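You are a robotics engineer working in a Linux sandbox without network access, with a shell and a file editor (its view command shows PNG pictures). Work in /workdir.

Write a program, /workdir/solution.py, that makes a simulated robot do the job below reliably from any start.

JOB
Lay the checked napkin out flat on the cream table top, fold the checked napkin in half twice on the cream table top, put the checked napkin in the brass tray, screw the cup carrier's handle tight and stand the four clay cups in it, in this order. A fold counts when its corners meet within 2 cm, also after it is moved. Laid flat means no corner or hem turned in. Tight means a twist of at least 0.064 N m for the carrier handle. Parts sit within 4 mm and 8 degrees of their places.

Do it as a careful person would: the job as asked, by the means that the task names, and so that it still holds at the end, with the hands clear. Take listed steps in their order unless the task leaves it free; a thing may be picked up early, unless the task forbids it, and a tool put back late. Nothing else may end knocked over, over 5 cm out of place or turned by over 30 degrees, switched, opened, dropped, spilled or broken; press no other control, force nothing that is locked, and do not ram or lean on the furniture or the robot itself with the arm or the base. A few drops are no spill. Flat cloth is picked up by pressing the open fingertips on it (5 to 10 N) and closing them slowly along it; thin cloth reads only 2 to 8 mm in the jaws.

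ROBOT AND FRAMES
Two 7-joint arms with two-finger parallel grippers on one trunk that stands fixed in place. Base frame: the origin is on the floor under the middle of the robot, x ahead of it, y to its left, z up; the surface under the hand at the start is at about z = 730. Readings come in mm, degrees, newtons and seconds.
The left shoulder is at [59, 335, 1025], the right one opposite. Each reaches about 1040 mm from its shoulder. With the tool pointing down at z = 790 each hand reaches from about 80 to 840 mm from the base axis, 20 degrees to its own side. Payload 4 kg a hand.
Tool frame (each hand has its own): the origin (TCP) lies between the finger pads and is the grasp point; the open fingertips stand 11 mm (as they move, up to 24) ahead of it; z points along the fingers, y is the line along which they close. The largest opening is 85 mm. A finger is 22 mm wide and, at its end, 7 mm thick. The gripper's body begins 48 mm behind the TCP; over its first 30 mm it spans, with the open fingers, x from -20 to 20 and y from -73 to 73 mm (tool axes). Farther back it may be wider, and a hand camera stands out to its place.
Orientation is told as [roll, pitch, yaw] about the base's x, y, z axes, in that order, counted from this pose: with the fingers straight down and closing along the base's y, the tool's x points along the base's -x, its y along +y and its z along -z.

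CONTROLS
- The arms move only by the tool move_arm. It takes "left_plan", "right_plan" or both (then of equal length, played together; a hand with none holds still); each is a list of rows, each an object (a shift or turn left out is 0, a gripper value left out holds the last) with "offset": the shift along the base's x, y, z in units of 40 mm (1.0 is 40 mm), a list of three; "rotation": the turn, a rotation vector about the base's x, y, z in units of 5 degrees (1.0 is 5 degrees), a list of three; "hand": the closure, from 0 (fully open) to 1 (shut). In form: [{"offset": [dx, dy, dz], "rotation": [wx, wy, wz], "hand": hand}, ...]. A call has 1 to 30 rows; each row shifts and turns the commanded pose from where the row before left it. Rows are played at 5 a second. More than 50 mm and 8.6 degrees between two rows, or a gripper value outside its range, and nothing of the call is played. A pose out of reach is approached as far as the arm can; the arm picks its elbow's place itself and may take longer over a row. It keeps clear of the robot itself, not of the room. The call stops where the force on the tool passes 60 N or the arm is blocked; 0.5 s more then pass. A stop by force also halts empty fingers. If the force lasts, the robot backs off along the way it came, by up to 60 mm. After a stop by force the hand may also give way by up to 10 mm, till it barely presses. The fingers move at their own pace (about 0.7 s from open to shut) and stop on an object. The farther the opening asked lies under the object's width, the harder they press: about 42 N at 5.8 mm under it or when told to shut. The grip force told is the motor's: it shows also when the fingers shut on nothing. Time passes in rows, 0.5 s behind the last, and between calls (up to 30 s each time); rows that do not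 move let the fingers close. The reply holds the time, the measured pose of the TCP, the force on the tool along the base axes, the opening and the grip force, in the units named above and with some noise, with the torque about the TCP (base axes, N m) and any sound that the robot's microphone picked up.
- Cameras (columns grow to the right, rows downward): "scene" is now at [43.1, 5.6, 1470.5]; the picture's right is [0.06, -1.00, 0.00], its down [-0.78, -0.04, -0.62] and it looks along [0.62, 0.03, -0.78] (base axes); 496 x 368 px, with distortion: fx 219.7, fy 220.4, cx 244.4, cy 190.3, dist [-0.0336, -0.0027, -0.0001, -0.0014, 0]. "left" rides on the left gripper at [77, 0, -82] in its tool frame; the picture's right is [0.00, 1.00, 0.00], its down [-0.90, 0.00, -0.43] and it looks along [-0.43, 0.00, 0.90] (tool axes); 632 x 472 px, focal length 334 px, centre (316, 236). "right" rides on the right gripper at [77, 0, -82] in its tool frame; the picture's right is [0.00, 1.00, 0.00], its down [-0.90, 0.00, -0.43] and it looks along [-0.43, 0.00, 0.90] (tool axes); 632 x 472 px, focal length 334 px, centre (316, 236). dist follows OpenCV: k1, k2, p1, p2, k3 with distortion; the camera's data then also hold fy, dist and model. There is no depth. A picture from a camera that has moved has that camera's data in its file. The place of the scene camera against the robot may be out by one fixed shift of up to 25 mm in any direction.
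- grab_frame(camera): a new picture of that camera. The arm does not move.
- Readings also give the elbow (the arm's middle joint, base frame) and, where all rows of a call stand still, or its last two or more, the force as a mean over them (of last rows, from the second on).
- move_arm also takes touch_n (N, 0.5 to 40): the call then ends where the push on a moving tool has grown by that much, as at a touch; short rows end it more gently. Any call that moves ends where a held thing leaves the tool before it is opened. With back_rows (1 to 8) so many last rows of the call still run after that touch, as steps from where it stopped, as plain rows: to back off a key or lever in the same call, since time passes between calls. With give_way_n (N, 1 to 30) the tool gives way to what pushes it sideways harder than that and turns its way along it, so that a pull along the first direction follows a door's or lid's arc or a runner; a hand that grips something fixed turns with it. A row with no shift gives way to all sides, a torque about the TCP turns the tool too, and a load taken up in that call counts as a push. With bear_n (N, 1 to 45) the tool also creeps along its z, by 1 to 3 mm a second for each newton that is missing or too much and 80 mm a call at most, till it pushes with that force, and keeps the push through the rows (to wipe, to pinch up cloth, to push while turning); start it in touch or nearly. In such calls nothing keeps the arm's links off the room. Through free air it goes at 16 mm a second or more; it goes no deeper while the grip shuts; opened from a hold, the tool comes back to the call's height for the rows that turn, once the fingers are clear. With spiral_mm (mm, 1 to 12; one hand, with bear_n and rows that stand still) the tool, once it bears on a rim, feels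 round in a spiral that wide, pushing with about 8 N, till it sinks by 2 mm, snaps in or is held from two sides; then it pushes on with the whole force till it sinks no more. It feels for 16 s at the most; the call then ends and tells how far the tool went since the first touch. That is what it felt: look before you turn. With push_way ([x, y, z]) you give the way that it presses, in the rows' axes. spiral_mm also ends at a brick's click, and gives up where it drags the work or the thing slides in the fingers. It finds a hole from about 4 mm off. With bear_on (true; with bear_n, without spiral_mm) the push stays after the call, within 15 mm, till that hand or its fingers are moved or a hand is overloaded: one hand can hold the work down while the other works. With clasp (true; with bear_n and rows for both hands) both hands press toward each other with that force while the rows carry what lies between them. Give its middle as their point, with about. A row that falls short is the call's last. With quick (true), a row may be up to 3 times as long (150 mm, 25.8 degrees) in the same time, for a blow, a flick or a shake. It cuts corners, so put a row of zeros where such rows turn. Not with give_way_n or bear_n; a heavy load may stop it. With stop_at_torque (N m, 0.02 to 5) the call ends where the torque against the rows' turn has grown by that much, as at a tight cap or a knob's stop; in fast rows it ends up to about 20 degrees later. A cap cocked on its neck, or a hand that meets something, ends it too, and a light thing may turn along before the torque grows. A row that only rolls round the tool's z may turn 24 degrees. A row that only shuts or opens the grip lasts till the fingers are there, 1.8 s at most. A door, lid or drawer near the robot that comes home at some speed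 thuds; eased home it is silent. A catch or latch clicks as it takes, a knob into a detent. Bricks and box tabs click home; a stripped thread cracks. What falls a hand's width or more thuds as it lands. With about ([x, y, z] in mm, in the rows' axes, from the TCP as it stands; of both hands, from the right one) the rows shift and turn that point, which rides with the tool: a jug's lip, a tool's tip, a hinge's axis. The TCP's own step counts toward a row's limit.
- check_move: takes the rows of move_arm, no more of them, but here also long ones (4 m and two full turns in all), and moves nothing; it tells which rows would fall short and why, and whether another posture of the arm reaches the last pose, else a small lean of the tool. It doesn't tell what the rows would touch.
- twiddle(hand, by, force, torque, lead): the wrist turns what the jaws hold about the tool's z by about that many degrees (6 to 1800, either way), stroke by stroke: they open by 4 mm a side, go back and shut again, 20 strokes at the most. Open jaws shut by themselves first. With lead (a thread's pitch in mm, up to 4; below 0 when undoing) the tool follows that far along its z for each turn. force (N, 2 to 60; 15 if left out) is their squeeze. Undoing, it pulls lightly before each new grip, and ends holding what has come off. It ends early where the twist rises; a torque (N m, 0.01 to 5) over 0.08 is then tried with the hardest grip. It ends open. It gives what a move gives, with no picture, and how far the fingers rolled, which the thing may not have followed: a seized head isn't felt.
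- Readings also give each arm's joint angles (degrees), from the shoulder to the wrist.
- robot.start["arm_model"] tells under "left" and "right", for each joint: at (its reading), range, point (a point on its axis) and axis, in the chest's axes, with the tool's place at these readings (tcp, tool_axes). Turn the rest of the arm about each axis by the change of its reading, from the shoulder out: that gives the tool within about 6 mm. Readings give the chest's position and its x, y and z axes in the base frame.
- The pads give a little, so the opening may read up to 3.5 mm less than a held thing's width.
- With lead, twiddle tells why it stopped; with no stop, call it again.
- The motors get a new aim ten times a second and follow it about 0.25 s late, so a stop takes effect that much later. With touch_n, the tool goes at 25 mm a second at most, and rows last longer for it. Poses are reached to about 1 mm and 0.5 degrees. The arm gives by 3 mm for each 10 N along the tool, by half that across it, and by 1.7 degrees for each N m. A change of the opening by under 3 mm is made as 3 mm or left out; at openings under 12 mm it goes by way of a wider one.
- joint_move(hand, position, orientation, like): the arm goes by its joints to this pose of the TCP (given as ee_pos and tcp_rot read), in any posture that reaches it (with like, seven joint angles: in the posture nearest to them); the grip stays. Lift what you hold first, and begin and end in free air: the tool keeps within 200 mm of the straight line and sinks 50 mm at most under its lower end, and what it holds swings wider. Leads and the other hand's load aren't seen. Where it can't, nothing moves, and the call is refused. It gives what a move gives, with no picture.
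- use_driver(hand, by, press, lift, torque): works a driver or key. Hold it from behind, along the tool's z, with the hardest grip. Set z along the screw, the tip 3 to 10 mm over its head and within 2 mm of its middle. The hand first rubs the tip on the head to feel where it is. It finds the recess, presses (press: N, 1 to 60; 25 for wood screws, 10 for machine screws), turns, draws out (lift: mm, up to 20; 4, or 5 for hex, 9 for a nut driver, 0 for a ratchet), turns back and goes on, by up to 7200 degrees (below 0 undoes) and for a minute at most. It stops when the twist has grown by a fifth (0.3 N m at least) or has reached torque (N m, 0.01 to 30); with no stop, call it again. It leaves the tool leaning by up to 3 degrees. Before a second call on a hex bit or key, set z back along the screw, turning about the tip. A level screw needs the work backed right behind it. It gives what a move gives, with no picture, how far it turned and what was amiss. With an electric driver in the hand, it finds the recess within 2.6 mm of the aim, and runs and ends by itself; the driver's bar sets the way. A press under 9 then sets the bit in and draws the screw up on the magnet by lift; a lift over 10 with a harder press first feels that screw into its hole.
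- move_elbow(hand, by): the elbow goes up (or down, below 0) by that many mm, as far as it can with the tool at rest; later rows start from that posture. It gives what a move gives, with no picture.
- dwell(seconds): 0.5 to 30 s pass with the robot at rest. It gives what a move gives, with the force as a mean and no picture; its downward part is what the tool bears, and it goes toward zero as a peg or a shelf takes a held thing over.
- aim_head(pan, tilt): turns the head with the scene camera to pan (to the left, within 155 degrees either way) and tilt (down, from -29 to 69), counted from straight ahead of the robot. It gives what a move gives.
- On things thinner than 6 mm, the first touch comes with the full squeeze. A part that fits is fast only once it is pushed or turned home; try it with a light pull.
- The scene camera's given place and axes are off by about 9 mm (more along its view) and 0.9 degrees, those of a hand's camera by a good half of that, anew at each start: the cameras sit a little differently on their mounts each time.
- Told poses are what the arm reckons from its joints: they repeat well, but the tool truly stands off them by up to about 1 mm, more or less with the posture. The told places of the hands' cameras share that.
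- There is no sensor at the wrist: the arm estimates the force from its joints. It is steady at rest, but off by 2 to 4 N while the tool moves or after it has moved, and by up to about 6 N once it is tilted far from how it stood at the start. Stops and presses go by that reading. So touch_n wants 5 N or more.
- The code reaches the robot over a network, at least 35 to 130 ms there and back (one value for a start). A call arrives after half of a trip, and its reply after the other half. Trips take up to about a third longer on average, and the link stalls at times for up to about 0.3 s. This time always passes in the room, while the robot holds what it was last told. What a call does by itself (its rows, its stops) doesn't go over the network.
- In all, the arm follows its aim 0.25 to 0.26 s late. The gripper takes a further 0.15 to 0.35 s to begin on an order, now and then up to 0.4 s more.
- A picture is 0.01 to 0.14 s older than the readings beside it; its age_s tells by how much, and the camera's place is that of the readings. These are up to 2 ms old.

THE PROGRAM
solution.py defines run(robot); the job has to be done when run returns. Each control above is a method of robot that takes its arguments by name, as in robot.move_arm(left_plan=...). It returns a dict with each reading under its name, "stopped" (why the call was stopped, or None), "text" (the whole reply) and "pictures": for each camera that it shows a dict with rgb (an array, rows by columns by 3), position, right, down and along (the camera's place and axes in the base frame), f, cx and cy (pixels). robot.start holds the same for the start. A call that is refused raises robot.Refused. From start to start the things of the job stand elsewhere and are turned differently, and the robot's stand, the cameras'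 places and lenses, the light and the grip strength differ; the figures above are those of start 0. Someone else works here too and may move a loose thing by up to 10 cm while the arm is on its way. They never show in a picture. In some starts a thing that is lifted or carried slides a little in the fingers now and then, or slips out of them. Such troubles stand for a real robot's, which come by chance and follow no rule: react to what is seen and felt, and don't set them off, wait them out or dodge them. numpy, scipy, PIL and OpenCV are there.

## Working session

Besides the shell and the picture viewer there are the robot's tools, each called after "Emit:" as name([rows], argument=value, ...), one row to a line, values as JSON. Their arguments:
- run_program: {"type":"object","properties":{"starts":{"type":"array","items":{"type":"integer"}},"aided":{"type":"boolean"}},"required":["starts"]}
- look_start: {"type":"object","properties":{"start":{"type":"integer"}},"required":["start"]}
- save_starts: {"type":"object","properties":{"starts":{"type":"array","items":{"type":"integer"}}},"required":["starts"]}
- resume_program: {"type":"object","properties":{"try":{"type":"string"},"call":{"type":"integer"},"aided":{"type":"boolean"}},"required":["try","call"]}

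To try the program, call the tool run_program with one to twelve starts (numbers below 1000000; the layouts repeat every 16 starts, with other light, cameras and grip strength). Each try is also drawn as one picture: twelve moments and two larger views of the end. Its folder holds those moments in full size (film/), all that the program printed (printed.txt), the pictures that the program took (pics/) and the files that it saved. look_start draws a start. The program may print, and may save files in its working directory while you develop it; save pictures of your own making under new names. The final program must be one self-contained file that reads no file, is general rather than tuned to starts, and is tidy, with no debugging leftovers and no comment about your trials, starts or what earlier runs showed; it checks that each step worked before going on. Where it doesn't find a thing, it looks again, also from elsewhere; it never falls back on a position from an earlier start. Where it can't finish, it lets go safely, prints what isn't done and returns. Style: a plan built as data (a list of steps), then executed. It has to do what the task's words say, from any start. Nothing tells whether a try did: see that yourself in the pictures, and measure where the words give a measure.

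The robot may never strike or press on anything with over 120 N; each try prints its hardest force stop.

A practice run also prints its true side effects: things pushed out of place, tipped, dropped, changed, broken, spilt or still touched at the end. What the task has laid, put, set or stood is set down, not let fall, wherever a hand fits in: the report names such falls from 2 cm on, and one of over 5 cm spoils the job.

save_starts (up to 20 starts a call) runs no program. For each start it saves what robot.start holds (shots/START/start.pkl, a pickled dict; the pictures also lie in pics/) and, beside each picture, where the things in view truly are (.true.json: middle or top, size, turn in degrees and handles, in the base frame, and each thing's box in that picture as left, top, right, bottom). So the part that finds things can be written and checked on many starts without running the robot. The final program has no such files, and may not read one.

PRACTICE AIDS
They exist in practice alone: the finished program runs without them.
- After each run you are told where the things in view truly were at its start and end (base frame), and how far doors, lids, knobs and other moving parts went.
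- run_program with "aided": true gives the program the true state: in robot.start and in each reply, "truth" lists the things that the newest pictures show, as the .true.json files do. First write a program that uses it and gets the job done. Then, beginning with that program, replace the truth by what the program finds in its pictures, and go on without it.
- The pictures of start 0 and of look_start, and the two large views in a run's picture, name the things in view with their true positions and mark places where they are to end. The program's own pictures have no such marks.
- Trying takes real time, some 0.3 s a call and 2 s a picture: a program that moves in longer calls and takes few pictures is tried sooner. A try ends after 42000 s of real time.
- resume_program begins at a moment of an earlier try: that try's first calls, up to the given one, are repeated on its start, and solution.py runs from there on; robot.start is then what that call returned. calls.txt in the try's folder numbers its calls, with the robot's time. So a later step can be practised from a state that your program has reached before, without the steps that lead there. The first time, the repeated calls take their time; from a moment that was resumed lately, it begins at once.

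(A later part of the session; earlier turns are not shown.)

```bash
cd /workdir; cat src/find.py
```

```text
from sight import *

# --- The things of the job (mm) ---
TABLE_Z, TABLE_HALF = 730.0, np.array([320.0, 480.0])
NAPKIN_SIDE = 334.0
STRIPE_PERIOD, STRIPE_OFF_MIDDLE = 29.8, 4.25   # the middle stripe misses the napkin's middle
TRAY_SIDE, TRAY_RIM, TRAY_FLOOR = 245.0, 22.0, 4.0
CARRIER_HALF, CARRIER_TOP, HOLE_OUT, HOLE_RADIUS = 80.0, 32.0, 60.7, 23.4
CUP_RADIUS, CUP_FOOT_RADIUS, CUP_HEIGHT, CUP_SEAT = 28.5, 19.0, 64.0, 9.0
HANDLE_HEIGHT, HANDLE_RADIUS, KNOB_MIDDLE, STEM_RADIUS, FOOT_HEIGHT = 127.0, 13.5, 112.0, 3.3, 13.5

# Outlines from the foot up, as (height, radius).
CUP_SHAPE = np.array([(0, CUP_FOOT_RADIUS), (CUP_HEIGHT, CUP_RADIUS)])
HANDLE_SHAPE = np.array([(0, 12.3), (FOOT_HEIGHT, 12.3), (FOOT_HEIGHT + 1, STEM_RADIUS), (94, STEM_RADIUS),
                         (99, HANDLE_RADIUS), (HANDLE_HEIGHT, HANDLE_RADIUS)])


class Look(View):
    """A hand camera's view with its colours told apart, relative to the table's own colour."""

    def __init__(self, picture, mount, pose, width, table_tint=None):
        super().__init__(picture, mount)
        hand = np.zeros(self.rgb.shape[:2], np.uint8)
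        for block in hand_corners(pose, width)[:7]:
            cv2.fillConvexPoly(hand, cv2.convexHull(self.project(block).astype(np.int32)), 1)
        self.seen = np.float32(cv2.dilate(hand, disc(3)) == 0)
        logs = np.log(cv2.GaussianBlur(self.rgb, (0, 0), 0.7) + 4)
        self.green = np.ascontiguousarray(logs[..., 1])
        tint = logs[..., :2] - logs[..., 1:]
        if table_tint is None:
            pale = (np.abs(tint).max(2) < 0.5) & (self.green > np.percentile(self.green, 60)) & (self.seen > 0)
            table_tint = np.median(tint[:len(pale) // 2][pale[:len(pale) // 2]], axis=0)
        self.table_tint = table_tint
        reddish, yellowish = (tint - table_tint).transpose(2, 0, 1)
        self.tinted = np.float32(np.abs(reddish) + np.abs(yellowish))
        self.pale = self.green - self.tinted
        lit = logs[..., 0] > np.percentile(logs[..., 0][self.tinted <= max(self.tinted.min(), 0.15)], 70) - 1.0
        self.red = np.float32(reddish - yellowish) * lit * self.seen
        self.brass = np.float32(yellowish - reddish > 0.3) * self.seen
        self.brown = np.float32((reddish > 0.2) & (self.red < 0.7)) * self.seen * (1 - self.brass)


def disc(radius):
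    return cv2.getStructuringElement(cv2.MORPH_ELLIPSE, (2 * radius + 1,) * 2)


def circle(count):
    return np.array([heading(angle) for angle in np.arange(count) * 360 / count])


class Ground:
    """A level plane round a point, as a map of 1 mm squares: columns along x, rows along y."""

    def __init__(self, centre, reach, z):
        self.origin = np.round(centre[:2]) - reach
        x, y = np.meshgrid(*(np.arange(2 * r) for r in np.broadcast_to(reach, 2)))
        self.points = np.dstack([x + self.origin[0], y + self.origin[1], np.full(x.shape, z)])

    def draw(self, look, image):
        return sample(image, look.project(self.points), 0)

    def place(self, column_row):
        return at_height(np.asarray(column_row) + self.origin, TABLE_Z)

    def before_leaflet(self, table):
        """Leaves out the leaflet, which has pictures of the very things."""
        return (self.points[..., 0] < table[0] + 125) | (self.points[..., 1] < table[1] - 20)

    def within(self, table, margin=0.0):
        return (np.abs(self.points[..., :2] - table[:2]) < TABLE_HALF + margin).all(2)


def largest_outline(mask):
    outlines = cv2.findContours(np.uint8(mask), cv2.RETR_EXTERNAL, cv2.CHAIN_APPROX_NONE)[0]
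    return max(outlines, key=cv2.contourArea)[:, 0] if outlines else None


def edge_score(look, image, points, higher, contrast, worst=-1):
    """How well outlines (..., points, 3) lie on edges, up to 1; hidden points count 0."""
    rise = sample(image, look.project(points + higher)) - sample(image, look.project(points - higher))
    return (np.clip(np.nan_to_num(rise) / contrast, worst, 1) * sample(look.seen, look.project(points), 0)).mean(-1)


def fit_place(look, image, outline, guess, contrast):
    """Fits a thing's place; outline(place) gives its edge points and the way to their brighter side."""
    def pixels(place):
        points, higher, along = outline(place)
        return edge_pixels(look, points, along, higher)

    image = np.where(look.seen > 0, image, np.float32("nan"))
    return fit_edges(image, pixels, guess, np.full(len(guess), 5.0), contrast, (4, 2))


def find_table(look):
    """The table's middle, from its near right corner."""
    ground = Ground(look.position, 420, TABLE_Z)
    tinted, light, seen, brass = (ground.draw(look, image) for image in (look.tinted, look.green, look.seen, look.brass))
    cream = (tinted < 0.25) & (light > np.percentile(look.green, 80) - 0.7)
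    shares = []
    for axis, length in ((1, 320), (0, 160)):
        def inside(image, mm=4):
            return np.roll(image, -mm, axis)

        step = np.maximum((inside(tinted, -4) - inside(tinted)) / 0.12, (inside(light) - inside(light, -4)) / 0.4)
        edge = np.clip(step, 0, 1) * inside(cream) * inside(cream, 9) * inside(seen * (1 - brass), -4)
        shares.append(cv2.blur(np.float32(edge), (5, length) if axis else (length, 5),
                               anchor=(2, 0) if axis else (0, 2), borderType=cv2.BORDER_CONSTANT))
    score = shares[0] * shares[1]
    row, column = np.unravel_index(score.argmax(), score.shape)
    return ground.place(np.array([column, row]) + TABLE_HALF) if score.max() > 0.3 else None


def find_tray(look, table):
    """The tray's middle and yaw."""
    ground = Ground(table, TABLE_HALF.astype(int) + 25, TABLE_Z + TRAY_RIM)
    brass = np.uint8(ground.draw(look, look.brass) > 0.5)
    outline = largest_outline(cv2.morphologyEx(cv2.morphologyEx(brass, cv2.MORPH_CLOSE, disc(3)),
                                               cv2.MORPH_OPEN, disc(2)))
    if outline is None:
        return None
    middle, sides, yaw = cv2.minAreaRect(outline)
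    if np.abs(np.array(sides) - TRAY_SIDE).max() > 9:
        return None
    return ground.place(middle), wrap(yaw, 90)


def carrier_outline(place):
    """Edges of the carrier's top plate; the plate is lighter than its holes, the table lighter still."""
    rim = circle(20)
    out = circle(4)
    side = np.cross(UP, out)
    steps = np.linspace(-60, 60, 10)[:, None, None]
    points = np.vstack([(HOLE_OUT * circle(8)[1::2, None] + HOLE_RADIUS * rim).reshape(-1, 3),
                        (CARRIER_HALF * out + steps * side).reshape(-1, 3)])
    higher = np.vstack([np.tile(rim, (4, 1)), np.tile(out, (len(steps), 1))])
    turn = Rotation.from_euler("z", place[2], degrees=True)
    higher = turn.apply(higher)
    return turn.apply(points) + at_height(place, TABLE_Z + CARRIER_TOP), higher, np.cross(UP, higher)


def find_carrier(look, table):
    """The carrier's middle and yaw."""
    ground = Ground(table, TABLE_HALF.astype(int) + 25, TABLE_Z + CARRIER_TOP)
    brown = ground.draw(look, look.brown) * (ground.points[..., 0] < table[0] + 110)
    filled = cv2.blur(np.float32(brown), (130, 130))
    if filled.max() < 0.7:
        return None
    spots = ground.points[::3, ::3][filled[::3, ::3] > filled.max() - 0.1] * [1, 1, 0]
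    best = (-1, None)
    for yaw in range(-45, 45, 3):
        points, higher, _ = carrier_outline([0, 0, yaw])
        scores = edge_score(look, look.green, spots[:, None] + points, 4 * higher, 0.4)
        best = max(best, (scores.max(), [*spots[scores.argmax(), :2], yaw]))
    place, share = fit_place(look, look.green, carrier_outline, best[1], 0.12)
    in_view = sample(look.seen, look.project(carrier_outline(place)[0]), 0).mean()
    return (at_height(place, TABLE_Z), place[2]) if share > 0.4 and in_view > 0.9 else None


def follow_carrier(look, carrier):
    """The carrier's middle and yaw, if it still stands about there."""
    place, share = fit_place(look, look.green, carrier_outline, [*carrier[0][:2], carrier[1]], 0.12)
    return (at_height(place, TABLE_Z), place[2]) if share > 0.25 and apart(place, carrier[0]) < 8 else None


def cup_score(look, feet, step=2.2, contrast=0.5):
    """How well upright cups with their feet at these points (..., 3) fit the picture: the rim's
    inner edge on the camera's side, its outer edge on the far side."""
    feet = np.asarray(feet, float)[..., None, :]
    away = (feet - look.position) * [1, 1, 0] + 1e-6
    away = away / np.linalg.norm(away, axis=-1, keepdims=True)
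    rim = circle(32)
    ways = rim[:, :1] * away + rim[:, 1:2] * np.cross(UP, away)
    radii = np.where(rim[:, :1] > -0.1, CUP_RADIUS - 0.6, CUP_RADIUS - 3.3)
    return edge_score(look, look.pale, feet + CUP_HEIGHT * UP + radii * ways, step * ways, contrast, 0)


def hole_filled(look, hole):
    """Whether a cup stands in that hole of the carrier; None if the picture does not tell."""
    ways = circle(24)
    empty = edge_score(look, look.green, at_height(hole, TABLE_Z + CARRIER_TOP) + HOLE_RADIUS * ways, 2.2 * ways, 0.4, 0)
    filled = cup_score(look, hole + np.mgrid[-3:4, -3:4, :1].reshape(3, -1).T).max()
    return bool(filled > empty) if max(filled, empty) > 0.6 and abs(filled - empty) > 0.12 else None


def follow_cup(look, foot):
    """The foot of the upright cup, if it stands about there."""
    spots = foot + np.mgrid[-8:8.1:0.5, -8:8.1:0.5, :1].reshape(3, -1).T
    scores = cup_score(look, spots, 1.2, 2.5)
    found = spots[scores >= 0.97 * scores.max()].mean(0)
    return found if cup_score(look, found) > 0.5 and apart(found, foot) < 7 else None


def find_cups(look, table, lift=0.0):
    """The feet of the upright cups that stand that high over the table, the clearest first."""
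    ground = Ground(table, TABLE_HALF.astype(int), TABLE_Z + lift + CUP_HEIGHT)
    brown = ground.draw(look, look.brown) * ground.before_leaflet(table)
    spots = ground.points[::2, ::2][cv2.blur(np.float32(brown), (37, 37))[::2, ::2] > 0.85] - CUP_HEIGHT * UP
    scores = cup_score(look, spots) if len(spots) else np.zeros(1)
    cups = []
    while scores.max() > 0.8:
        spot = spots[scores.argmax()]
        scores[np.linalg.norm(spots - spot, axis=1) < 50] = -1
        cups.append(follow_cup(look, spot))
    return [cup for cup in cups if cup is not None]


def handle_outline(look, foot):
    """Edges of the upright handle's brass foot and stem, and of its knob."""
    away = unit(at_height(foot - look.position, 0))
    across = np.cross(UP, away)
    arc = circle(24)
    arc = arc[(arc[:, 0] > -0.3) & (np.abs(arc[:, 1]) > 0.4)]
    ways = arc[:, :1] * away + arc[:, 1:2] * across
    radii = np.r_[np.full(5, STEM_RADIUS), np.full(4, HANDLE_RADIUS - 0.5)][:, None]
    heights = np.r_[np.linspace(25, 60, 5), np.linspace(105, 118, 4)][:, None]
    points = [12.3 * ways + FOOT_HEIGHT * UP] + [sign * radii * across + heights * UP for sign in (1, -1)]
    higher = [ways] + [np.tile(sign * across, (len(radii), 1)) for sign in (1, -1)]
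    along = [np.cross(UP, ways), np.tile(UP, (2 * len(radii), 1))]
    return foot + np.vstack(points), np.vstack(higher), np.vstack(along)


def find_handle(look, table):
    """The foot of the handle that stands loose on the table."""
    ground = Ground(table, TABLE_HALF.astype(int), TABLE_Z + FOOT_HEIGHT / 2)
    brass = np.float32(ground.draw(look, look.brass))
    scores = cv2.blur(brass, (15, 15)) - 2 * cv2.blur(brass, (61, 61))
    spots = ground.points[scores > 0.25] * [1, 1, 0] + TABLE_Z * UP
    if not len(spots):
        return None
    foot = spots[:, None] + 9 * circle(12) + FOOT_HEIGHT / 2 * UP
    knob = spots[:, None] + 9 * circle(12) + KNOB_MIDDLE * UP
    stem = spots[:, None] + np.linspace(20, 90, 12)[:, None] * UP
    scores = (sample(look.brass, look.project(foot), 0) + sample(look.brown, look.project(knob), 0)
              + sample(np.maximum(look.brass, look.brown), look.project(stem), 0)).mean(1)
    if scores.max() < 2.2:
        return None
    guess = spots[scores > scores.max() - 0.1].mean(0)[:2]
    place, share = fit_place(look, -look.tinted, lambda p: handle_outline(look, at_height(p, TABLE_Z)), guess, 0.15)
    return at_height(place, TABLE_Z) if share > 0.4 else None


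def shows_foot(look, foot):
    """Whether the handle's brass foot is at that point."""
    return sample(look.brass, look.project(foot + 9 * circle(24) + FOOT_HEIGHT * UP), 0).mean() > 0.4


def shows_table(look, point, radius):
    """Whether a good part of the level circle round the point shows the bare table."""
    bare = look.seen * (look.tinted < 0.15) * (look.green > np.median(look.green) - 0.3)
    return sample(np.float32(bare), look.project(point + radius * circle(24)), 0).mean() > 0.4


def find_lying(look, table, shape, known):
    """The middle of a thing of that shape that lies on its side, and the azimuth from its foot to its top.
    `known` holds the points of each thing that is not meant."""
    free = look.seen.copy()
    for points in known:
        cv2.fillConvexPoly(free, cv2.convexHull(look.project(points).astype(np.int32)), 0)
    ground = Ground(table, TABLE_HALF.astype(int), TABLE_Z + shape[[0, -1], 1].mean())
    coloured = np.float32(ground.draw(look, (2 * np.maximum(look.brown, look.brass) - 1) * free) * ground.before_leaflet(table))
    outline = np.vstack([shape, shape[::-1] * [1, -1]]) - [shape[-1, 0] / 2, 0]

    def best_match(image, yaws):
        matches = []
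        for yaw in yaws:
            corners = np.int32(outline @ [heading(yaw)[:2], heading(yaw + 90)[:2]] * 16 + 80 * 16)
            inside = cv2.fillPoly(np.zeros((161, 161), np.float32), [corners], 1, shift=4)
            around = cv2.dilate(inside, disc(7)) - inside
            scores = cv2.filter2D(image, -1, (inside / inside.sum() - around / around.sum()) / 2, borderType=cv2.BORDER_CONSTANT)
            matches.append((scores.max(), np.unravel_index(scores.argmax(), scores.shape)[::-1], yaw))
        return max(matches)

    _, (column, row), yaw = best_match(coloured, range(0, 360, 10))
    left, top = max(column - 90, 0), max(row - 90, 0)
    score, (column, row), yaw = best_match(coloured[top:row + 90, left:column + 90], range(yaw - 8, yaw + 9))
    return (ground.place([left + column, top + row]), yaw) if score > 0.45 else None


@dataclass
class Corner:
    tip: np.ndarray
    inward: np.ndarray
    angle: float = 90.0
    square: float = 1.0     # 1 where the weave runs along the edges of a right angle, -1 across them


class Napkin:
    """The napkin's outline as seen from above."""

    def __init__(self, ground, red, outline):
        self.mask = cv2.fillPoly(np.zeros(red.shape, np.uint8), [outline], 1)
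        self.ground = ground
        self.spread = cv2.contourArea(outline) / NAPKIN_SIDE ** 2
        self.middle = ground.place(np.argwhere(self.mask).mean(0)[::-1])
        self.outline = self.even_steps(outline + ground.origin)
        slope = cv2.Sobel(red, cv2.CV_32F, 1, 0) + 1j * cv2.Sobel(red, cv2.CV_32F, 0, 1)
        self.weave = slope ** 4 / (np.abs(slope) ** 2 + 1e-6) * cv2.erode(self.mask, disc(4))

    @staticmethod
    def even_steps(outline):
        """The outline in steps of 1 mm, anticlockwise."""
        if cv2.contourArea(np.float32(outline), oriented=True) < 0:
            outline = outline[::-1]
        loop = gaussian_filter1d(outline.astype(float), 1.5, axis=0, mode="wrap")
        loop = np.vstack([loop, loop[:1]])
        way = np.r_[0, np.cumsum(np.linalg.norm(np.diff(loop, axis=0), axis=1))]
        steps = np.arange(int(way[-1]))
        return np.c_[np.interp(steps, way, loop[:, 0]), np.interp(steps, way, loop[:, 1]), np.full(len(steps), TABLE_Z)]

    def corners(self):
        """Where the outline sticks out."""
        def along(mm):
            return np.roll(self.outline, -mm, axis=0)

        ahead, back = along(22) - self.outline, along(-22) - self.outline
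        angles = np.degrees(np.arctan2(np.cross(ahead, back)[:, 2], (ahead * back).sum(1))) % 360
        corners = []
        for i in np.flatnonzero((angles == minimum_filter1d(angles, 37, mode="wrap")) & (angles < 140)):
            ahead, back = (unit(along(26 * way)[i] - along(5 * way)[i]) for way in (1, -1))
            inward = unit(ahead + back)
            near = np.linalg.norm(self.ground.points - self.outline[i] - 24 * inward, axis=2) < 26
            weave = self.weave[near].sum() / (np.abs(self.weave[near]).sum() + 1e-6)
            square = -np.real(weave * np.exp(-4j * np.radians(azimuth(inward))))
            corners.append(Corner(self.outline[i] - inward, inward, np.degrees(np.arccos(ahead @ back)), square))
        return corners

    def quadrangle(self):
        """The four points where straight lines through the outline's sides meet, anticlockwise."""
        box = self.box()
        lines = []
        for start, end in zip(box, np.roll(box, -1, axis=0)):
            along = unit(end - start)
            share = (self.outline - start) @ along / apart(start, end)
            depth = (self.outline - start) @ np.cross(UP, along)
            side = self.outline[(np.abs(share - 0.5) < 0.42) & (depth < 50)]
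            if len(side) < 20:
                return box
            x, y, *point = cv2.fitLine(np.float32(side[:, :2]), cv2.DIST_HUBER, 0, 0.01, 0.01).ravel()
            lines.append([-y, x, np.dot([-y, x], point)])
        pairs = np.stack([np.roll(lines, 1, axis=0), lines], axis=1)
        return np.array([at_height(np.linalg.solve(pair[:, :2], pair[:, 2]), TABLE_Z) for pair in pairs])

    def four_corners(self):
        """Where the outline reaches farthest toward each corner of its quadrangle."""
        ways = [unit(corner - self.middle) for corner in self.quadrangle()]
        return [Corner(self.outline[np.argmax(self.outline @ way)], -way) for way in ways]

    def box(self):
        """The smallest rectangle round the outline, anticlockwise from the near right corner."""
        middle, sides, yaw = cv2.minAreaRect(np.float32(self.outline[:, :2]))
        if abs(wrap(yaw, 180)) > 45:
            sides = sides[::-1]
        return rectangle(at_height(middle, TABLE_Z), wrap(yaw, 90), *sides)

    def notch(self):
        """How far layers that lie askew leave the box's far right corner empty."""
        near_right, far_right, far_left, _ = self.box()
        ways = np.array([unit(far_right - near_right), unit(far_right - far_left)])
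        distances = np.linalg.norm(self.outline - far_right, axis=1)
        reach = self.outline[distances <= max(distances.min(), 60)] @ ways.T
        return reach.max(0).sum() - reach.sum(1).max()

    def blunt(self):
        """How far the outline stays away from each corner of its quadrangle."""
        return np.linalg.norm(self.quadrangle()[:, None] - self.outline, axis=2).min(1)


def rectangle(middle, yaw, length, width):
    """Its corners, anticlockwise from the near right one."""
    signs = np.array([[-1, -1], [1, -1], [1, 1], [-1, 1]])
    return middle + signs @ [length / 2 * heading(yaw), width / 2 * heading(yaw + 90)]


def side_lengths(corners):
    return np.linalg.norm(corners - np.roll(corners, -1, axis=0), axis=1)


def to_stripe(look, point, way, band=12.0):
    """How far it is from the point, along the way, to the middle of the nearest white stripe."""
    steps = np.arange(-30, 30) + 0.5
    pixels = look.project(point + 2 * UP + steps[:, None] * way + np.linspace(-band, band, 24)[:, None, None] * np.cross(UP, way))
    profile = sample(look.red, pixels, 0).sum(0) / (sample(look.seen, pixels, 0).sum(0) + 1e-3)
    wave = (profile.mean() - profile) @ np.exp(2j * np.pi * steps / STRIPE_PERIOD)
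    return float(np.angle(wave) * STRIPE_PERIOD / (2 * np.pi))


def wrinkled_by(look, middle, way):
    """How much wrinkles shorten the eight stripes round that point, along the way."""
    before, after = (to_stripe(look, middle + count * STRIPE_PERIOD * way, way) for count in (-4, 4))
    return wrap(before - after, STRIPE_PERIOD)


def find_edge(look, point, outward):
    """Where the cloth ends, from the point outward."""
    along, depths = np.cross(UP, outward), np.arange(-10, 40, 0.25)
    patch = point + 1.5 * UP + np.arange(-29.5, 30)[:, None, None] * along + depths[:, None] * outward
    red = sample(look.red, look.project(patch), 0)
    ends = np.where(red > np.percentile(red, 90) / 2, depths, depths[0]).max(1)
    before, after = np.percentile(ends.reshape(2, -1), 65, axis=1)
    if not depths[0] < min(before, after) <= max(before, after) < depths[-1] or abs(after - before) > 8:
        raise Trouble("the napkin's edge is not where it was seen")
    return point + (before + after) / 2 * outward


def wider_margin(look, corners):
    """1 if the stripes leave the wider margin at the cloth's far edge, -1 if at its near edge."""
    near_right, far_right, far_left, near_left = corners
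    margins = 0.0
    for share in (0.55, 0.7, 0.85):
        near, far = near_right + share * (near_left - near_right), far_right + share * (far_left - far_right)
        way = unit(far - near)
        margins += to_stripe(look, far - 48 * way, -way) - to_stripe(look, near + 48 * way, way)
    return np.sign(margins)


def cloth_middle(look, corners, inset):
    """Where the cloth is halved between its near and far edge, that far inside its left edge
    (or its right one, below 0). Counting by the stripes leaves wrinkles out of account."""
    near, far = corners[[3, 2]] if inset > 0 else corners[:2]
    way, beyond = unit(far - near), wider_margin(look, corners) * STRIPE_OFF_MIDDLE
    middle = (near + far) / 2 - inset * np.cross(UP, way)
    return middle + to_stripe(look, middle - beyond * way, way) * way


def has_moved(colour, before, now, place):
    """Whether, near the place, one look shows that colour where the other shows the bare table."""
    ground = Ground(place, 130, place[2])
    there = [ground.draw(look, getattr(look, colour)) > 0.7 for look in (before, now)]
    bare = [cv2.erode(np.uint8(ground.draw(look, look.seen * (look.tinted < 0.2)) > 0.5), disc(11)) for look in (before, now)]
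    return (there[0] * bare[1]).sum() + (there[1] * bare[0]).sum() > 250


def find_napkin(look, table, z=TABLE_Z + 1):
    """The napkin, if all of it is in the picture."""
    ground = Ground(table, TABLE_HALF.astype(int) + 30, z)
    red = ground.draw(look, look.red)
    checks = cv2.morphologyEx(np.uint8((red > 0.6) & ground.within(table, 5)), cv2.MORPH_OPEN, disc(1))
    stripes = np.uint8((red > 0.13) & (ground.draw(look, look.tinted) < 0.5)) & cv2.dilate(checks, disc(11))
    stripes = cv2.morphologyEx(stripes, cv2.MORPH_OPEN, disc(2))
    outline = largest_outline(cv2.morphologyEx(checks | stripes, cv2.MORPH_CLOSE, disc(8)))
    if outline is None or cv2.contourArea(outline) < 0.05 * NAPKIN_SIDE ** 2:
        return None
    napkin = Napkin(ground, red, outline)
    napkin.whole = not (cv2.dilate(napkin.mask, disc(4)) & (ground.draw(look, look.seen) < 0.5)).any()
    return napkin


def pair_score(first, second):
    """How much two corners of the outline look like the two ends of one hem."""
    length, way = apart(first.tip, second.tip), unit(second.tip - first.tip)
    score = 3 * min(length / NAPKIN_SIDE, 1) - max(length - NAPKIN_SIDE - 12, 0) / 15
    slants = [wrap(azimuth(first.inward) - azimuth(way)), wrap(azimuth(-way) - azimuth(second.inward))]
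    side = np.sign(sum(slants))
    for corner, slant in zip((first, second), slants):
        score += 0.5 * corner.square - max(corner.angle - 95, 0) / 30 - max(75 - corner.angle, 0) / 100
        score -= min(abs(side * slant - corner.angle / 2) / 30, 1.5)
    return score
```

```bash
cd /workdir; for s in 600 601 602 603 604 605 606 607 608 609 610 611; do echo "== $s"; grep -B2 -A3 "done lay_flat" runs/088_start$s/log.txt | head -7| cut -c1-260 | grep -v "done lay"; done; cat src/dev.py | head -80; cat src/devrun.py
```

```text
== 600
[100] nap 0.96 s[327,329,327,323] b[4,2,2,2] tips 459/461 | 0.97 diag 471/468 [[-292,54,7],[42,46,4],[36,-284,1],[-294,-280,2]]
   stroke None [1.8,1.7]
   aim l[-3.1,3.2] at[1.0,-0.3,2.5] r[-1.4,-0.6] at[-0.1,1.0,2.0] [0.2,-1.6]
   pinch l[-125,38] y269 l0  r[-130,-270] y269 l0  37.4:1.9,13,8/1.9,10,8 39.4:1.7,42,0/1.7,43,-1
   strip held m [-1,-6]
== 601
[62] nap 0.96 s[330,331,322,328] b[4,5,0,1] tips 460/457 | 0.98 diag 472/471 [[24,70,7],[-307,52,1],[-292,-281,6],[42,-264,1]]
   stroke None [0.5,0.9]
   aim l[-2.3,4.0] at[1.1,-1.8,1.7] r[-1.8,-1.0] at[0.5,0.6,1.3] [-0.1,-0.7]
   pinch l[-139,48] y273 l0  r[-125,-263] y273 l0  55.7:1.9,12,9/1.5,32,11 57.6:1.9,32,-0/1.5,32,11
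   strip held m [-1,-17]
== 602
[58] nap 0.95 s[326,332,323,322] b[1,4,2,4] tips 458/455 | 0.97 diag 472/467 [[22,68,2],[-302,54,1],[-298,-279,7],[37,-267,1]]
   stroke None [1.0,0.8]
   aim l[-4.6,2.8] at[1.9,-1.5,1.6] r[-3.5,-0.4] at[0.8,0.3,1.9] [-1.9,-2.9]
   pinch l[-142,47] y273 l0  r[-128,-262] y273 l0  44.3:2.2,6,11/2.2,3,5 46.2:1.9,29,-1/1.9,28,1
   strip held m [-10,-4]
== 603
[65] nap 0.96 s[329,329,326,326] b[1,4,0,3] tips 459/462 | 0.98 diag 471/473 [[34,56,4],[-297,54,3],[-295,-281,6],[39,-279,1]]
   stroke None [0.7,1.7]
   aim l[-1.0,4.1] at[1.7,-1.7,0.9] r[-1.4,-0.8] at[1.7,0.4,2.7] [0.2,0.6]
   pinch l[-133,41] y271 l0  r[-127,-269] y271 l0  57.8:2.1,36,12/2.5,6,10 59.7:2.1,36,13/2.1,36,-2
   strip held m [-3,-1]
== 604
[58] nap 0.97 s[329,332,325,327] b[0,4,1,0] tips 461/465 | 0.98 diag 471/470 [[30,58,4],[-298,54,9],[-298,-280,7],[36,-276,2]]
   stroke None [0.6,1.0]
   aim l[-2.0,3.9] at[2.1,-1.3,1.9] r[-1.6,-2.0] at[2.7,0.2,1.6] [0.0,-0.5]
   pinch l[-136,45] y271 l0  r[-130,-267] y271 l0  49.8:2.1,15,8/2.1,39,9 51.6:1.7,39,-1/2.1,39,10
   strip held m [-5,-3]
== 605
[81] nap 0.97 s[328,332,326,329] b[5,2,3,2] tips 459/461 | 0.97 diag 457/469 [[32,54,1],[-296,49,2],[-292,-269,2],[35,-283,3]]
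   stroke None [1.5,1.1]
   aim l[-3.5,1.8] at[1.1,-1.4,1.8] r[-1.9,-0.9] at[0.9,-0.2,2.1] [-0.2,-2.0]
   pinch l[-128,40] y269 l0  r[-132,-273] y269 l0  97.0:2.5,8,8/2.0,10,9 98.7:2.0,35,1/2.0,35,1
   strip held m [3,-8]
== 606
[71] nap 0.97 s[329,332,328,329] b[0,2,1,4] tips 464/463 | 0.98 diag 468/470 [[34,51,11],[-293,51,6],[-296,-281,6],[38,-282,4]]
   stroke None [-0.4,0.6]
   aim l[-3.3,1.5] at[0.9,-0.5,2.0] r[-1.7,-2.6] at[2.0,0.8,2.0] [-0.1,-1.7]
   pinch l[-129,42] y270 l0  r[-128,-270] y270 l0  78.1:2.1,11,9/2.1,7,12 80.2:1.5,39,1/1.5,39,0
   strip held m [-1,-2]
== 607
[47] nap 0.98 s[331,333,328,329] b[2,4,0,2] tips 464/462 | 0.99 diag 474/470 [[36,68,3],[-297,55,5],[-289,-277,5],[45,-268,2]]
   stroke None [0.1,0.5]
   aim l[-0.3,4.0] at[1.8,-1.5,1.4] r[-0.1,-1.3] at[1.4,1.0,2.3] [1.5,1.3]
   pinch l[-133,47] y272 l0  r[-123,-265] y272 l0  26.6:1.9,26,9/2.4,3,8 28.4:1.9,26,9/1.9,27,0
   strip held m [-4,-3]
== 608
[61] nap 0.95 s[319,330,321,331] b[5,4,0,1] tips 455/456 | 0.95 diag 465/460 [[-295,48,1],[30,46,8],[30,-284,1],[-292,-283,2]]
   stroke None [0.4,0.5]
   aim l[-1.4,0.6] at[1.4,-1.4,1.9] r[-1.7,-3.3] at[1.7,0.9,2.4] [-0.1,0.1]
   pinch l[-133,37] y271 l0  r[-128,-276] y271 l0  70.6:2.1,9,10/2.4,6,10 72.6:2.1,30,0/2.1,30,-3
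   strip held m [-1,2]
== 609
[64] nap 0.97 s[330,332,327,330] b[1,4,1,0] tips 465/462 | 0.98 diag 475/472 [[34,61,1],[-300,56,4],[-298,-278,4],[36,-276,1]]
   stroke None [0.1,0.5]
   aim l[-1.1,4.2] at[1.2,-0.9,2.0] r[-0.8,-0.6] at[1.8,0.4,2.0] [0.8,0.4]
   pinch l[-134,45] y270 l0  r[-132,-268] y270 l0  57.0:2.0,12,9/2.0,10,10 58.8:1.7,40,2/1.7,40,2
   strip held m [-2,-5]
== 610
[47] nap 0.96 s[330,329,323,330] b[3,4,2,2] tips 459/459 | 0.97 diag 471/470 [[33,63,4],[-301,55,6],[-292,-278,5],[41,-267,1]]
   stroke None [1.8,-0.0]
   aim l[1.3,-2.2] at[1.9,-1.2,2.4] r[0.6,-2.3] at[0.8,0.8,1.9] [2.1,2.8]
   pinch l[-135,48] y271 l0  r[-128,-263] y271 l0  23.2:2.4,5,10/3.2,5,9 25.0:2.0,26,0/2.0,27,0
   strip held m [-1,-2]
== 611
[64] nap 0.97 s[327,332,326,329] b[1,5,1,2] tips 463/463 | 0.98 diag 470/470 [[35,64,5],[-297,62,8],[-295,-271,5],[37,-268,1]]
   stroke None [0.7,1.9]
   aim l[-2.7,4.8] at[1.2,-0.7,1.2] r[-2.3,-0.4] at[1.3,0.9,1.8] [-0.6,-1.2]
   pinch l[-130,51] y271 l0  r[-127,-261] y271 l0  54.8:1.6,42,7/2.0,15,11 56.8:1.6,42,7/1.6,42,1
   strip held m [-2,-3]
"""Development helpers for experiments."""
import json, time, pickle
import numpy as np
from scipy.spatial.transform import Rotation as Rot, Slerp
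DOWN=np.diag([-1.,1.,-1.])
def rot(yaw=0,pitch=0,roll=0):
    return Rot.from_euler('xyz',[roll,pitch,yaw],degrees=True).as_matrix()@DOWN
def trot(R,axis,deg):
    return R@Rot.from_euler(axis,deg,degrees=True).as_matrix()
class Dev:
    def __init__(s,robot):
        s.r=robot; s.st=robot.start; s.n=0; s.truth=robot.start.get('truth'); s.t0=time.time()
        if 'left_ee_pos' not in s.st: s.call('dwell',seconds=0.5)
    def call(s,name,**k):
        r=getattr(s.r,name)(**k); s.n+=1
        if 'left_ee_pos' in r: s.st=r
        if r.get('truth'): s.truth=r['truth']
        if r.get('stopped'): print('  stopped:',r['stopped'])
        s.last=r
        return r
    def pos(s,a): return np.array(s.st[a+'_ee_pos'],float)
    def R(s,a):
        r,p,y=s.st[a+'_tcp_rot']; return rot(y,p,r)
    def thing(s,name):
        return [t for t in s.truth if t['name']==name]
    def nap(s):
        t=s.thing('checked napkin'); return t[0] if t else None
    def show(s,tag,arms=('left','right')):
        o=f"[{s.n}] t={s.st['time_s']} rt={time.time()-s.t0:.0f} {tag}:"
        for a in arms: o+=f" {a[0]} {s.st[a+'_ee_pos']} {s.st[a+'_tcp_rot']} w{s.st[a+'_width']} g{s.st[a+'_grasp_force']} F{s.st[a+'_wrist_force']}"
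        print(o)
    def shown(s):
        n=s.nap()
        if n: print('     nap',np.array(n['own_corners']).astype(int).tolist(),'top',n['top_z'],'open',n['lies_open'],{k:v for k,v in n.items() if k not in('name','centre','corners','top_z','own_corners','lies_open','box')})
    def pic(s,cam):
        r=s.call('grab_frame',camera=cam)
        p=r['pictures'][cam]
        json.dump({'truth':r.get('truth'),'st':{k:v for k,v in s.st.items() if k not in('pictures','text','truth','arm_model')}},open(f'pics/{s.n:03d}_{cam}.info.json','w'))
        return p
    def rows(s,segs):
        """segs: list of dict(left=(p,R,g),right=(p,R,g),step=,n=)"""
        arms=[a for a in('left','right') if any(a in g for g in segs)]
        cur={a:[s.pos(a),s.R(a)] for a in arms}
        out={a:[] for a in arms}
        for g in segs:
            n=g.get('n',1); d={}
            for a in arms:
                p,R,h=g.get(a,(None,None,None))
                dp=np.zeros(3) if p is None else np.array(p,float)-cur[a][0]
                dr=np.zeros(3) if R is None else Rot.from_matrix(R@cur[a][1].T).as_rotvec(degrees=True)
                n=max(n,int(np.ceil(np.linalg.norm(dp)/g.get('step',45))),int(np.ceil(np.linalg.norm(dr)/g.get('turn',8))))
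                d[a]=(dp,dr,h)
                cur[a][0]=cur[a][0]+dp
                if R is not None: cur[a][1]=R
            for a in arms:
                dp,dr,h=d[a]
                for i in range(n):
                    row={'offset':(dp/n/40).tolist(),'rotation':(dr/n/5).tolist()}
                    if h is not None:
                        row['hand']=float(h) if np.isscalar(h) else float(h[0]+(h[1]-h[0])*(i+1)/n)
                    out[a].append(row)
        return out
    def path(s,*segs,**k):
        out=s.rows(segs); N=len(next(iter(out.values())))
        for i in range(0,N,30):
            r=s.call('move_arm',**{a+'_plan':v[i:i+30] for a,v in out.items()},**k)
            if r['stopped']: break
        return r
    def go(s,a,p=None,R=None,h=None,step=45,n=1,**k):
        return s.path({a:(p,R,h),'step':step,'n':n},**k)
import os
def startno(): return int(os.getcwd().split('start')[-1].split('_')[0])
def hand_for(w): return float(np.interp(w,[0,9.5,16.8,33.8,42.3,85.1],[1,0.9,0.8,0.6,0.5,0]))
def unit(v):
    v=np.array(v,float); return v/np.linalg.norm(v)
def az(deg): return np.array([np.cos(np.radians(deg)),np.sin(np.radians(deg)),0.])
"""Development wrapper: runs steps with logging; keeps the cell's state for resumed tries."""
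import sys, traceback, copy, glob
from dev2 import *
import find, cell as cellmod, cloth
from cloth import *
def r0(a): return np.round(np.array(a,float)).astype(int).tolist()
def log(*a): print(*[str(x).replace(', ',',') for x in a],flush=True)
if 'runs/' in os.getcwd(): sys.stdout=open('log.txt','w',buffering=1)
def wrapf(mod,name,after=None,before=None):
    f=getattr(mod,name)
    def g(*a,**k):
        if before: before(*a,**k)
        try: r=f(*a,**k)
        except Trouble:
            if after and getattr(after,'always',0): after(None,*a,**k)
            raise
        if after: after(r,*a,**k)
        return r
    setattr(mod,name,g)
def save(c):
    st={k:v for k,v in c.__dict__.items() if k not in('rig',)}
    pickle.dump({k:v for k,v in st.items() if k not in('last_look','napkin')},open('state.pkl','wb')); pickle.dump((c.mounts,c.rig.truth),open('mounts.pkl','wb'))
    os.makedirs('states',exist_ok=True); pickle.dump({k:v for k,v in st.items() if k not in('last_look','napkin')},open(f'states/{c.rig.n:03d}.pkl','wb'))
def nap_after(n,c,*a,**k):
    d=c.rig; t=d.truth.get('checked napkin',[None])[0]; save(c)
    log(f"[{d.n}] t={d.reading['time_s']:.0f} rt={time.time()-d.t0:.0f} nap {n.spread:.2f} sides{r0(side_lengths(n.quadrangle()))} blunt{r0(n.blunt())}",
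        f"box{r0(side_lengths(n.box())[:2])}",t and f"| {t['lies_open']} {r0(np.array(t['own_corners'])-c.table)} gaps{sorted(r0([np.linalg.norm(np.subtract(a,b)) for a,b in combinations(t['own_corners'],2)]))}")
BANDS=[]
def pinch_after(r,c,poses,*a,**k):
    d=c.rig
    if r and k.get('aim'): log('   aim',*[f"{s[0]}{np.round(r[s].tip-poses[s].tip,1)[:2].tolist()} at{np.round(d.pose(s).tip-r[s].tip,1).tolist()}" for s in r],BANDS); BANDS.clear()
    pass; log('   pinch',*[f"{s[0]}{r0(p.tip[:2]-c.table[:2])} y{p.yaw%360:.0f} l{np.linalg.norm(p.lean):.0f} " for s,p in poses.items()],*d.grips[-4:]); d.grips=[]
pinch_after.always=1
NAP=nap_after
wrapf(cloth,'see_napkin',lambda *a,**k:NAP(*a,**k)); wrapf(cloth,'pinch',pinch_after)
def lay_after(r,c,poses,lead): log('   laid',lead,round(apart(c.rig.pose(LEFT).tip,c.rig.pose(RIGHT).tip)-14),f'rt{time.time()-c.rig.t0:.0f}')
wrapf(cloth,'lay_hem',lay_after)
def start(robot,state=None):
    c=Cell(DevRig(robot))
    if state: c.__dict__.update(pickle.load(open('/workdir/runs/'+state,'rb')))
    return c
def steps(c,*fs):
    for f in fs:
        try: f(c)
        except Trouble as e: log('TROUBLE in',f.__name__,e); return False
        except Exception: traceback.print_exc(file=sys.stdout); return False
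        save(c); log(f"[{c.rig.n}] t={c.rig.reading['time_s']:.0f} rt={time.time()-c.rig.t0:.0f} done {f.__name__}")
    return True
```

```bash
cd /workdir; grep -A40 "done fold_first" runs/088_start603/log.txt | cut -c1-420; echo; grep -A30 "done fold_first" runs/088_start604/log.txt | cut -c1-420; ls runs/088_start600 runs/088_start600/pics | head -60; cat tools/shots.py tools/looks.py
```

```text
[78] t=173 rt=2266 done fold_first
   aim l[-0.4,-3.3] at[0.7,-1.4,1.2] r[-0.7,-0.8] at[1.7,1.0,2.6] [-0.5,-0.6]
   pinch l[-124,-25] y270 l0  r[-124,-135] y90 l0  83.2:2.5,36,6/2.5,36,10
   [85] held w2.5/2.5  A[-149,23,5] B[-150,26,1] C[152,22,6] D[151,25,7]
   [88] laid w2.5/2.5 gap 20 A[141,25,1] B[146,26,3] C[158,14,4] D[152,27,7]
  stopped: stopped in row 15 (left hand): the arm was blocked (upper arm on something outside); the commanded pose is now the measured one
  SHORT by 35 ["left joints allow a turn about the tool's z of: [250.0, -150.0]", "right joints allow a turn about the tool's z of: [180.0, -240.0]", 'the left upper arm leant on something, up to 33 N'] [[506.0, 235.0, 1012.0], [612.0, -107.0, 948.0]] [-26.4, 33.7, -66.6, 82.9, 32.1, 82.2, -47.9]
Could not fold the napkin in half again: the arm was stopped: stopped in row 15 (left hand): the arm was blocked (upper arm on something outside); the commanded pose is now the measured one.
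[94] nap 0.24 s[171,165,160,156] b[4,5,3,2] notch 7.3 box[170,166] | GAP 20 [[-8,2,1],[-4,3,4],[8,-9,4],[2,3,8]]
[96] nap 0.24 s[171,165,163,158] b[3,6,2,3] notch 8.8 box[173,165] | GAP 20 [[-8,2,1],[-4,3,4],[8,-9,4],[2,3,8]]
   pinch r[47,-167] y126 l0  14.5:84.7,0,-0/1.5,36,4
[106] nap 0.16 s[199,120,115,140] b[26,2,5,23] notch 1.4 box[194,144] | 0.17
[114] nap 0.16 s[200,116,119,137] b[25,2,5,22] notch 1.7 box[193,143] | 0.17
   pinch l[102,-131] y148 l24  r[-44,-146] y48 l24  51.4:2.1,36,8/4.4,12,7 53.6:2.1,36,8/2.9,35,-1
  stopped: stopped in row 5 (left hand): the arm was blocked (arm near the other arm); the commanded pose is now the measured one
  SHORT by 355 ["left joints allow a turn about the tool's z of: [190.0, -180.0]", "right joints allow a turn about the tool's z of: [60.0, -150.0]", 'stops so far: 2'] [[749.0, -144.0, 841.0], [614.0, -155.0, 838.0]] [32.8, 66.0, -5.6, 34.3, 5.6, 54.3, -4.2]
Taking the napkin again: the arm was stopped: stopped in row 5 (left hand): the arm was blocked (arm near the other arm); the commanded pose is now the measured one.
[126] nap 0.22 s[493,796,285,163] b[2,495,1,22] notch 0.0 box[280,164] | 0.22
   pinch l[-1,-15] y349 l0  r[-260,-91] y61 l0  82.6:2.1,36,6/2.5,36,9
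   laid 1 263 rt3949
[138] nap 0.58 s[220,314,299,211] b[6,6,15,12] | 0.58
   pinch l[28,18] y54 l0  r[-221,-85] y161 l0  10.3:2.5,35,8/1.5,36,7
   laid -1 264 rt4316
[150] nap 0.76 s[327,260,291,287] b[6,4,9,3] | 0.77
   pinch l[18,-242] y138 l24  r[-279,-254] y45 l0  37.7:1.5,36,6/1.5,36,6
   laid 1 295 rt4605
[161] nap 0.93 s[318,325,325,326] b[1,5,3,19] tips 456/434 | 0.94 diag 470/441 [[-265,-303,5],[57,-282,8],[55,41,5],[-272,12,5]]
   pinch l[36,22] y226 l0  r[41,-273] y177 l0  65.0:2.5,5,6/2.1,36,7 68.0:2.1,36,4/2.1,36,7
   laid 1 295 rt4934
[173] nap 0.92 s[325,310,319,330] b[5,1,1,18] tips 452/435 | 0.93 diag 467/443 [[-276,-288,3],[55,-274,5],[56,41,7],[-268,29,5]]
   pinch l[41,-261] y338 l33  r[-261,-274] y41 l0  98.1:2.1,36,8/2.1,10,6 0.0:2.1,36,8/1.5,36,-3
   laid 1 295 rt5245
dev time limit
elbow room 48

[71] t=165 rt=2084 done fold_first
   aim l[1.5,-5.3] at[1.3,-1.3,1.8] r[-0.3,-2.0] at[2.4,1.7,2.5] [0.3,0.8]
   pinch l[-123,-25] y270 l0  r[-124,-136] y90 l0  78.4:2.1,39,10/2.7,13,10 80.2:2.1,39,10/2.1,38,3
   [79] held w2.1/2.1  A[-149,23,5] B[-152,21,1] C[154,17,7] D[148,27,12]
   [82] laid w2.1/2.1 gap 19 A[143,23,1] B[152,17,5] C[159,15,6] D[149,27,12]
  stopped: stopped in row 13 (left hand): the arm was blocked (upper arm on something outside); the commanded pose is now the measured one
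  SHORT by 87 ["left joints allow a turn about the tool's z of: [270.0, -120.0]", "right joints allow a turn about the tool's z of: [170.0, -260.0]", 'the left upper arm leant on something, up to 35 N'] [[521.0, 188.0, 998.0], [609.0, -112.0, 943.0]] [-20.5, 39.7, -72.1, 81.6, 40.4, 83.2, -71.8]
Could not fold the napkin in half again: the arm was stopped: stopped in row 13 (left hand): the arm was blocked (upper arm on something outside); the commanded pose is now the measured one.
[88] nap 0.24 s[169,164,166,161] b[1,7,13,4] notch 9.5 box[173,168] | GAP 19 [[-8,2,1],[1,-4,5],[8,-6,6],[-2,7,12]]
[90] nap 0.25 s[172,165,168,161] b[1,9,14,6] notch 11.5 box[174,168] | GAP 19 [[-8,2,1],[1,-4,5],[8,-6,6],[-2,7,12]]
   pinch r[49,-166] y120 l0  15.5:85.3,0,1/1.7,39,5
[100] nap 0.26 s[213,152,245,132] b[16,4,14,2] notch 0.0 box[267,163] | 0.27
[108] nap 0.26 s[215,154,248,135] b[16,2,18,2] notch 0.0 box[266,161] | 0.27
   pinch l[-140,-68] y181 l12  r[-14,-176] y265 l0  56.5:3.1,6,8/2.7,6,7 59.4:2.3,39,2/2.3,39,1
   laid -1 240 rt3702
[121] nap 0.56 s[169,265,312,278] b[11,21,26,2] | 0.56
   pinch l[-286,2] y138 l0  r[-9,-81] y192 l0  85.4:2.3,39,8/2.3,39,8
   laid 1 295 rt4040
[133] nap 0.63 s[286,314,235,234] b[3,2,4,9] | 0.64
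   pinch l[-163,7] y125 l0  r[-224,-197] y207 l0  12.3:1.7,39,8/2.1,39,8
   laid -1 204 rt4386
[145] nap 0.80 s[319,293,321,270] b[0,9,23,16] | 0.81
   pinch l[8,-221] y131 l20  r[-279,-226] y43 l0  43.0:2.3,8,6/2.3,8,7 45.2:1.7,39,-0/2.1,38,1
   laid 1 299 rt4776
[158] nap 0.94 s[318,321,326,331] b[3,3,18,3] tips 439/461 | 0.95 diag 467/437 [[52,-280,8],[44,24,0],[-274,55,7],[-274,-276,2]]
   pinch l[-261,42] y137 l0  r[-259,-260] y227 l0  73.8:2.3,5,5/1.7,11,7 76.2:1.7,39,-0/1.7,38,1
   laid -1 295 rt5106
dev time limit
elbow room 58
runs/088_start600:
calls.txt
film
film.png
log.txt
mounts.pkl
pics
printed.txt
shots
solution.py
state.pkl
states

runs/088_start600/pics:
000_left.json
000_left.png
000_right.json
000_right.png
000_scene.json
000_scene.png
006_right.json
006_right.png
008_left.json
008_left.png
011_left.json
011_left.png
013_right.json
013_right.png
016_right.json
016_right.png
021_right.json
021_right.png
024_right.json
024_right.png
039_right.json
039_right.png
041_right.json
041_right.png
058_right.json
058_right.png
060_right.json
060_right.png
070_right.json
070_right.png
072_right.json
072_right.png
085_right.json
085_right.png
088_right.json
088_right.png
100_right.json
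100_right.png
102_right.json
102_right.png
109_right.json
109_right.png
111_right.json
111_right.png
118_right.json
118_right.png
import sys,glob,pickle,cv2,numpy as np
# usage: shots.py cols width [crop=x0,y0,x1,y1] run:n,n ...
cols,w=int(sys.argv[1]),int(sys.argv[2]); ims=[]; crop=None
for a in sys.argv[3:]:
    if a.startswith('crop='): crop=[int(v) for v in a[5:].split(',')]; continue
    run,_,ns=a.partition(':'); run=glob.glob(f'/workdir/runs/{run}*')[0]
    for f in ([glob.glob(f'{run}/shots/{int(n):03d}_*')[0] for n in ns.split(',')] if ns else sorted(glob.glob(run+'/shots/*'))):
        im=pickle.load(open(f,'rb'))['pic']['rgb'][...,::-1]
        if crop: im=im[crop[1]:crop[3],crop[0]:crop[2]]
        h=int(w*im.shape[0]/im.shape[1]) if not ims else ims[0].shape[0]
        im=cv2.resize((255*(im/255)**.8).astype('u1'),(w,h),interpolation=cv2.INTER_CUBIC if w>im.shape[1] else cv2.INTER_AREA)
        cv2.putText(im,run.split('/')[-1][:3]+' '+f.split('/')[-1][:-4],(4,14),0,.45,(0,255,255),1); ims.append(im)
while len(ims)%cols: ims.append(ims[0]*0)
cv2.imwrite('/workdir/viz/a.png',np.vstack([np.hstack(ims[i:i+cols]) for i in range(0,len(ims),cols)]))
"""Helpers to rebuild Looks from saved shots."""
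import sys,glob,pickle; sys.path.insert(0,'/workdir/src')
from cloth import *
class R(Rig):
    def __init__(s,r): s.reading=r
def shots(run):
    st=sorted(glob.glob(run+'/states/*.pkl'))
    if not st: return
    S=pickle.load(open(st[-1],'rb'))
    for f in sorted(glob.glob(run+'/shots/*.pkl')):
        d=pickle.load(open(f,'rb')); t=[x for x in d['truth'] or [] if x['name']=='checked napkin']
        if t and d['cam']!='scene': yield f,d,t[0],S
def mk(d,S):
    r=R(d['reading']); c=d['cam']; return Look(d['pic'],S['mounts'][c],r.pose(c),r.width(c),S['tints'].get(c))
```

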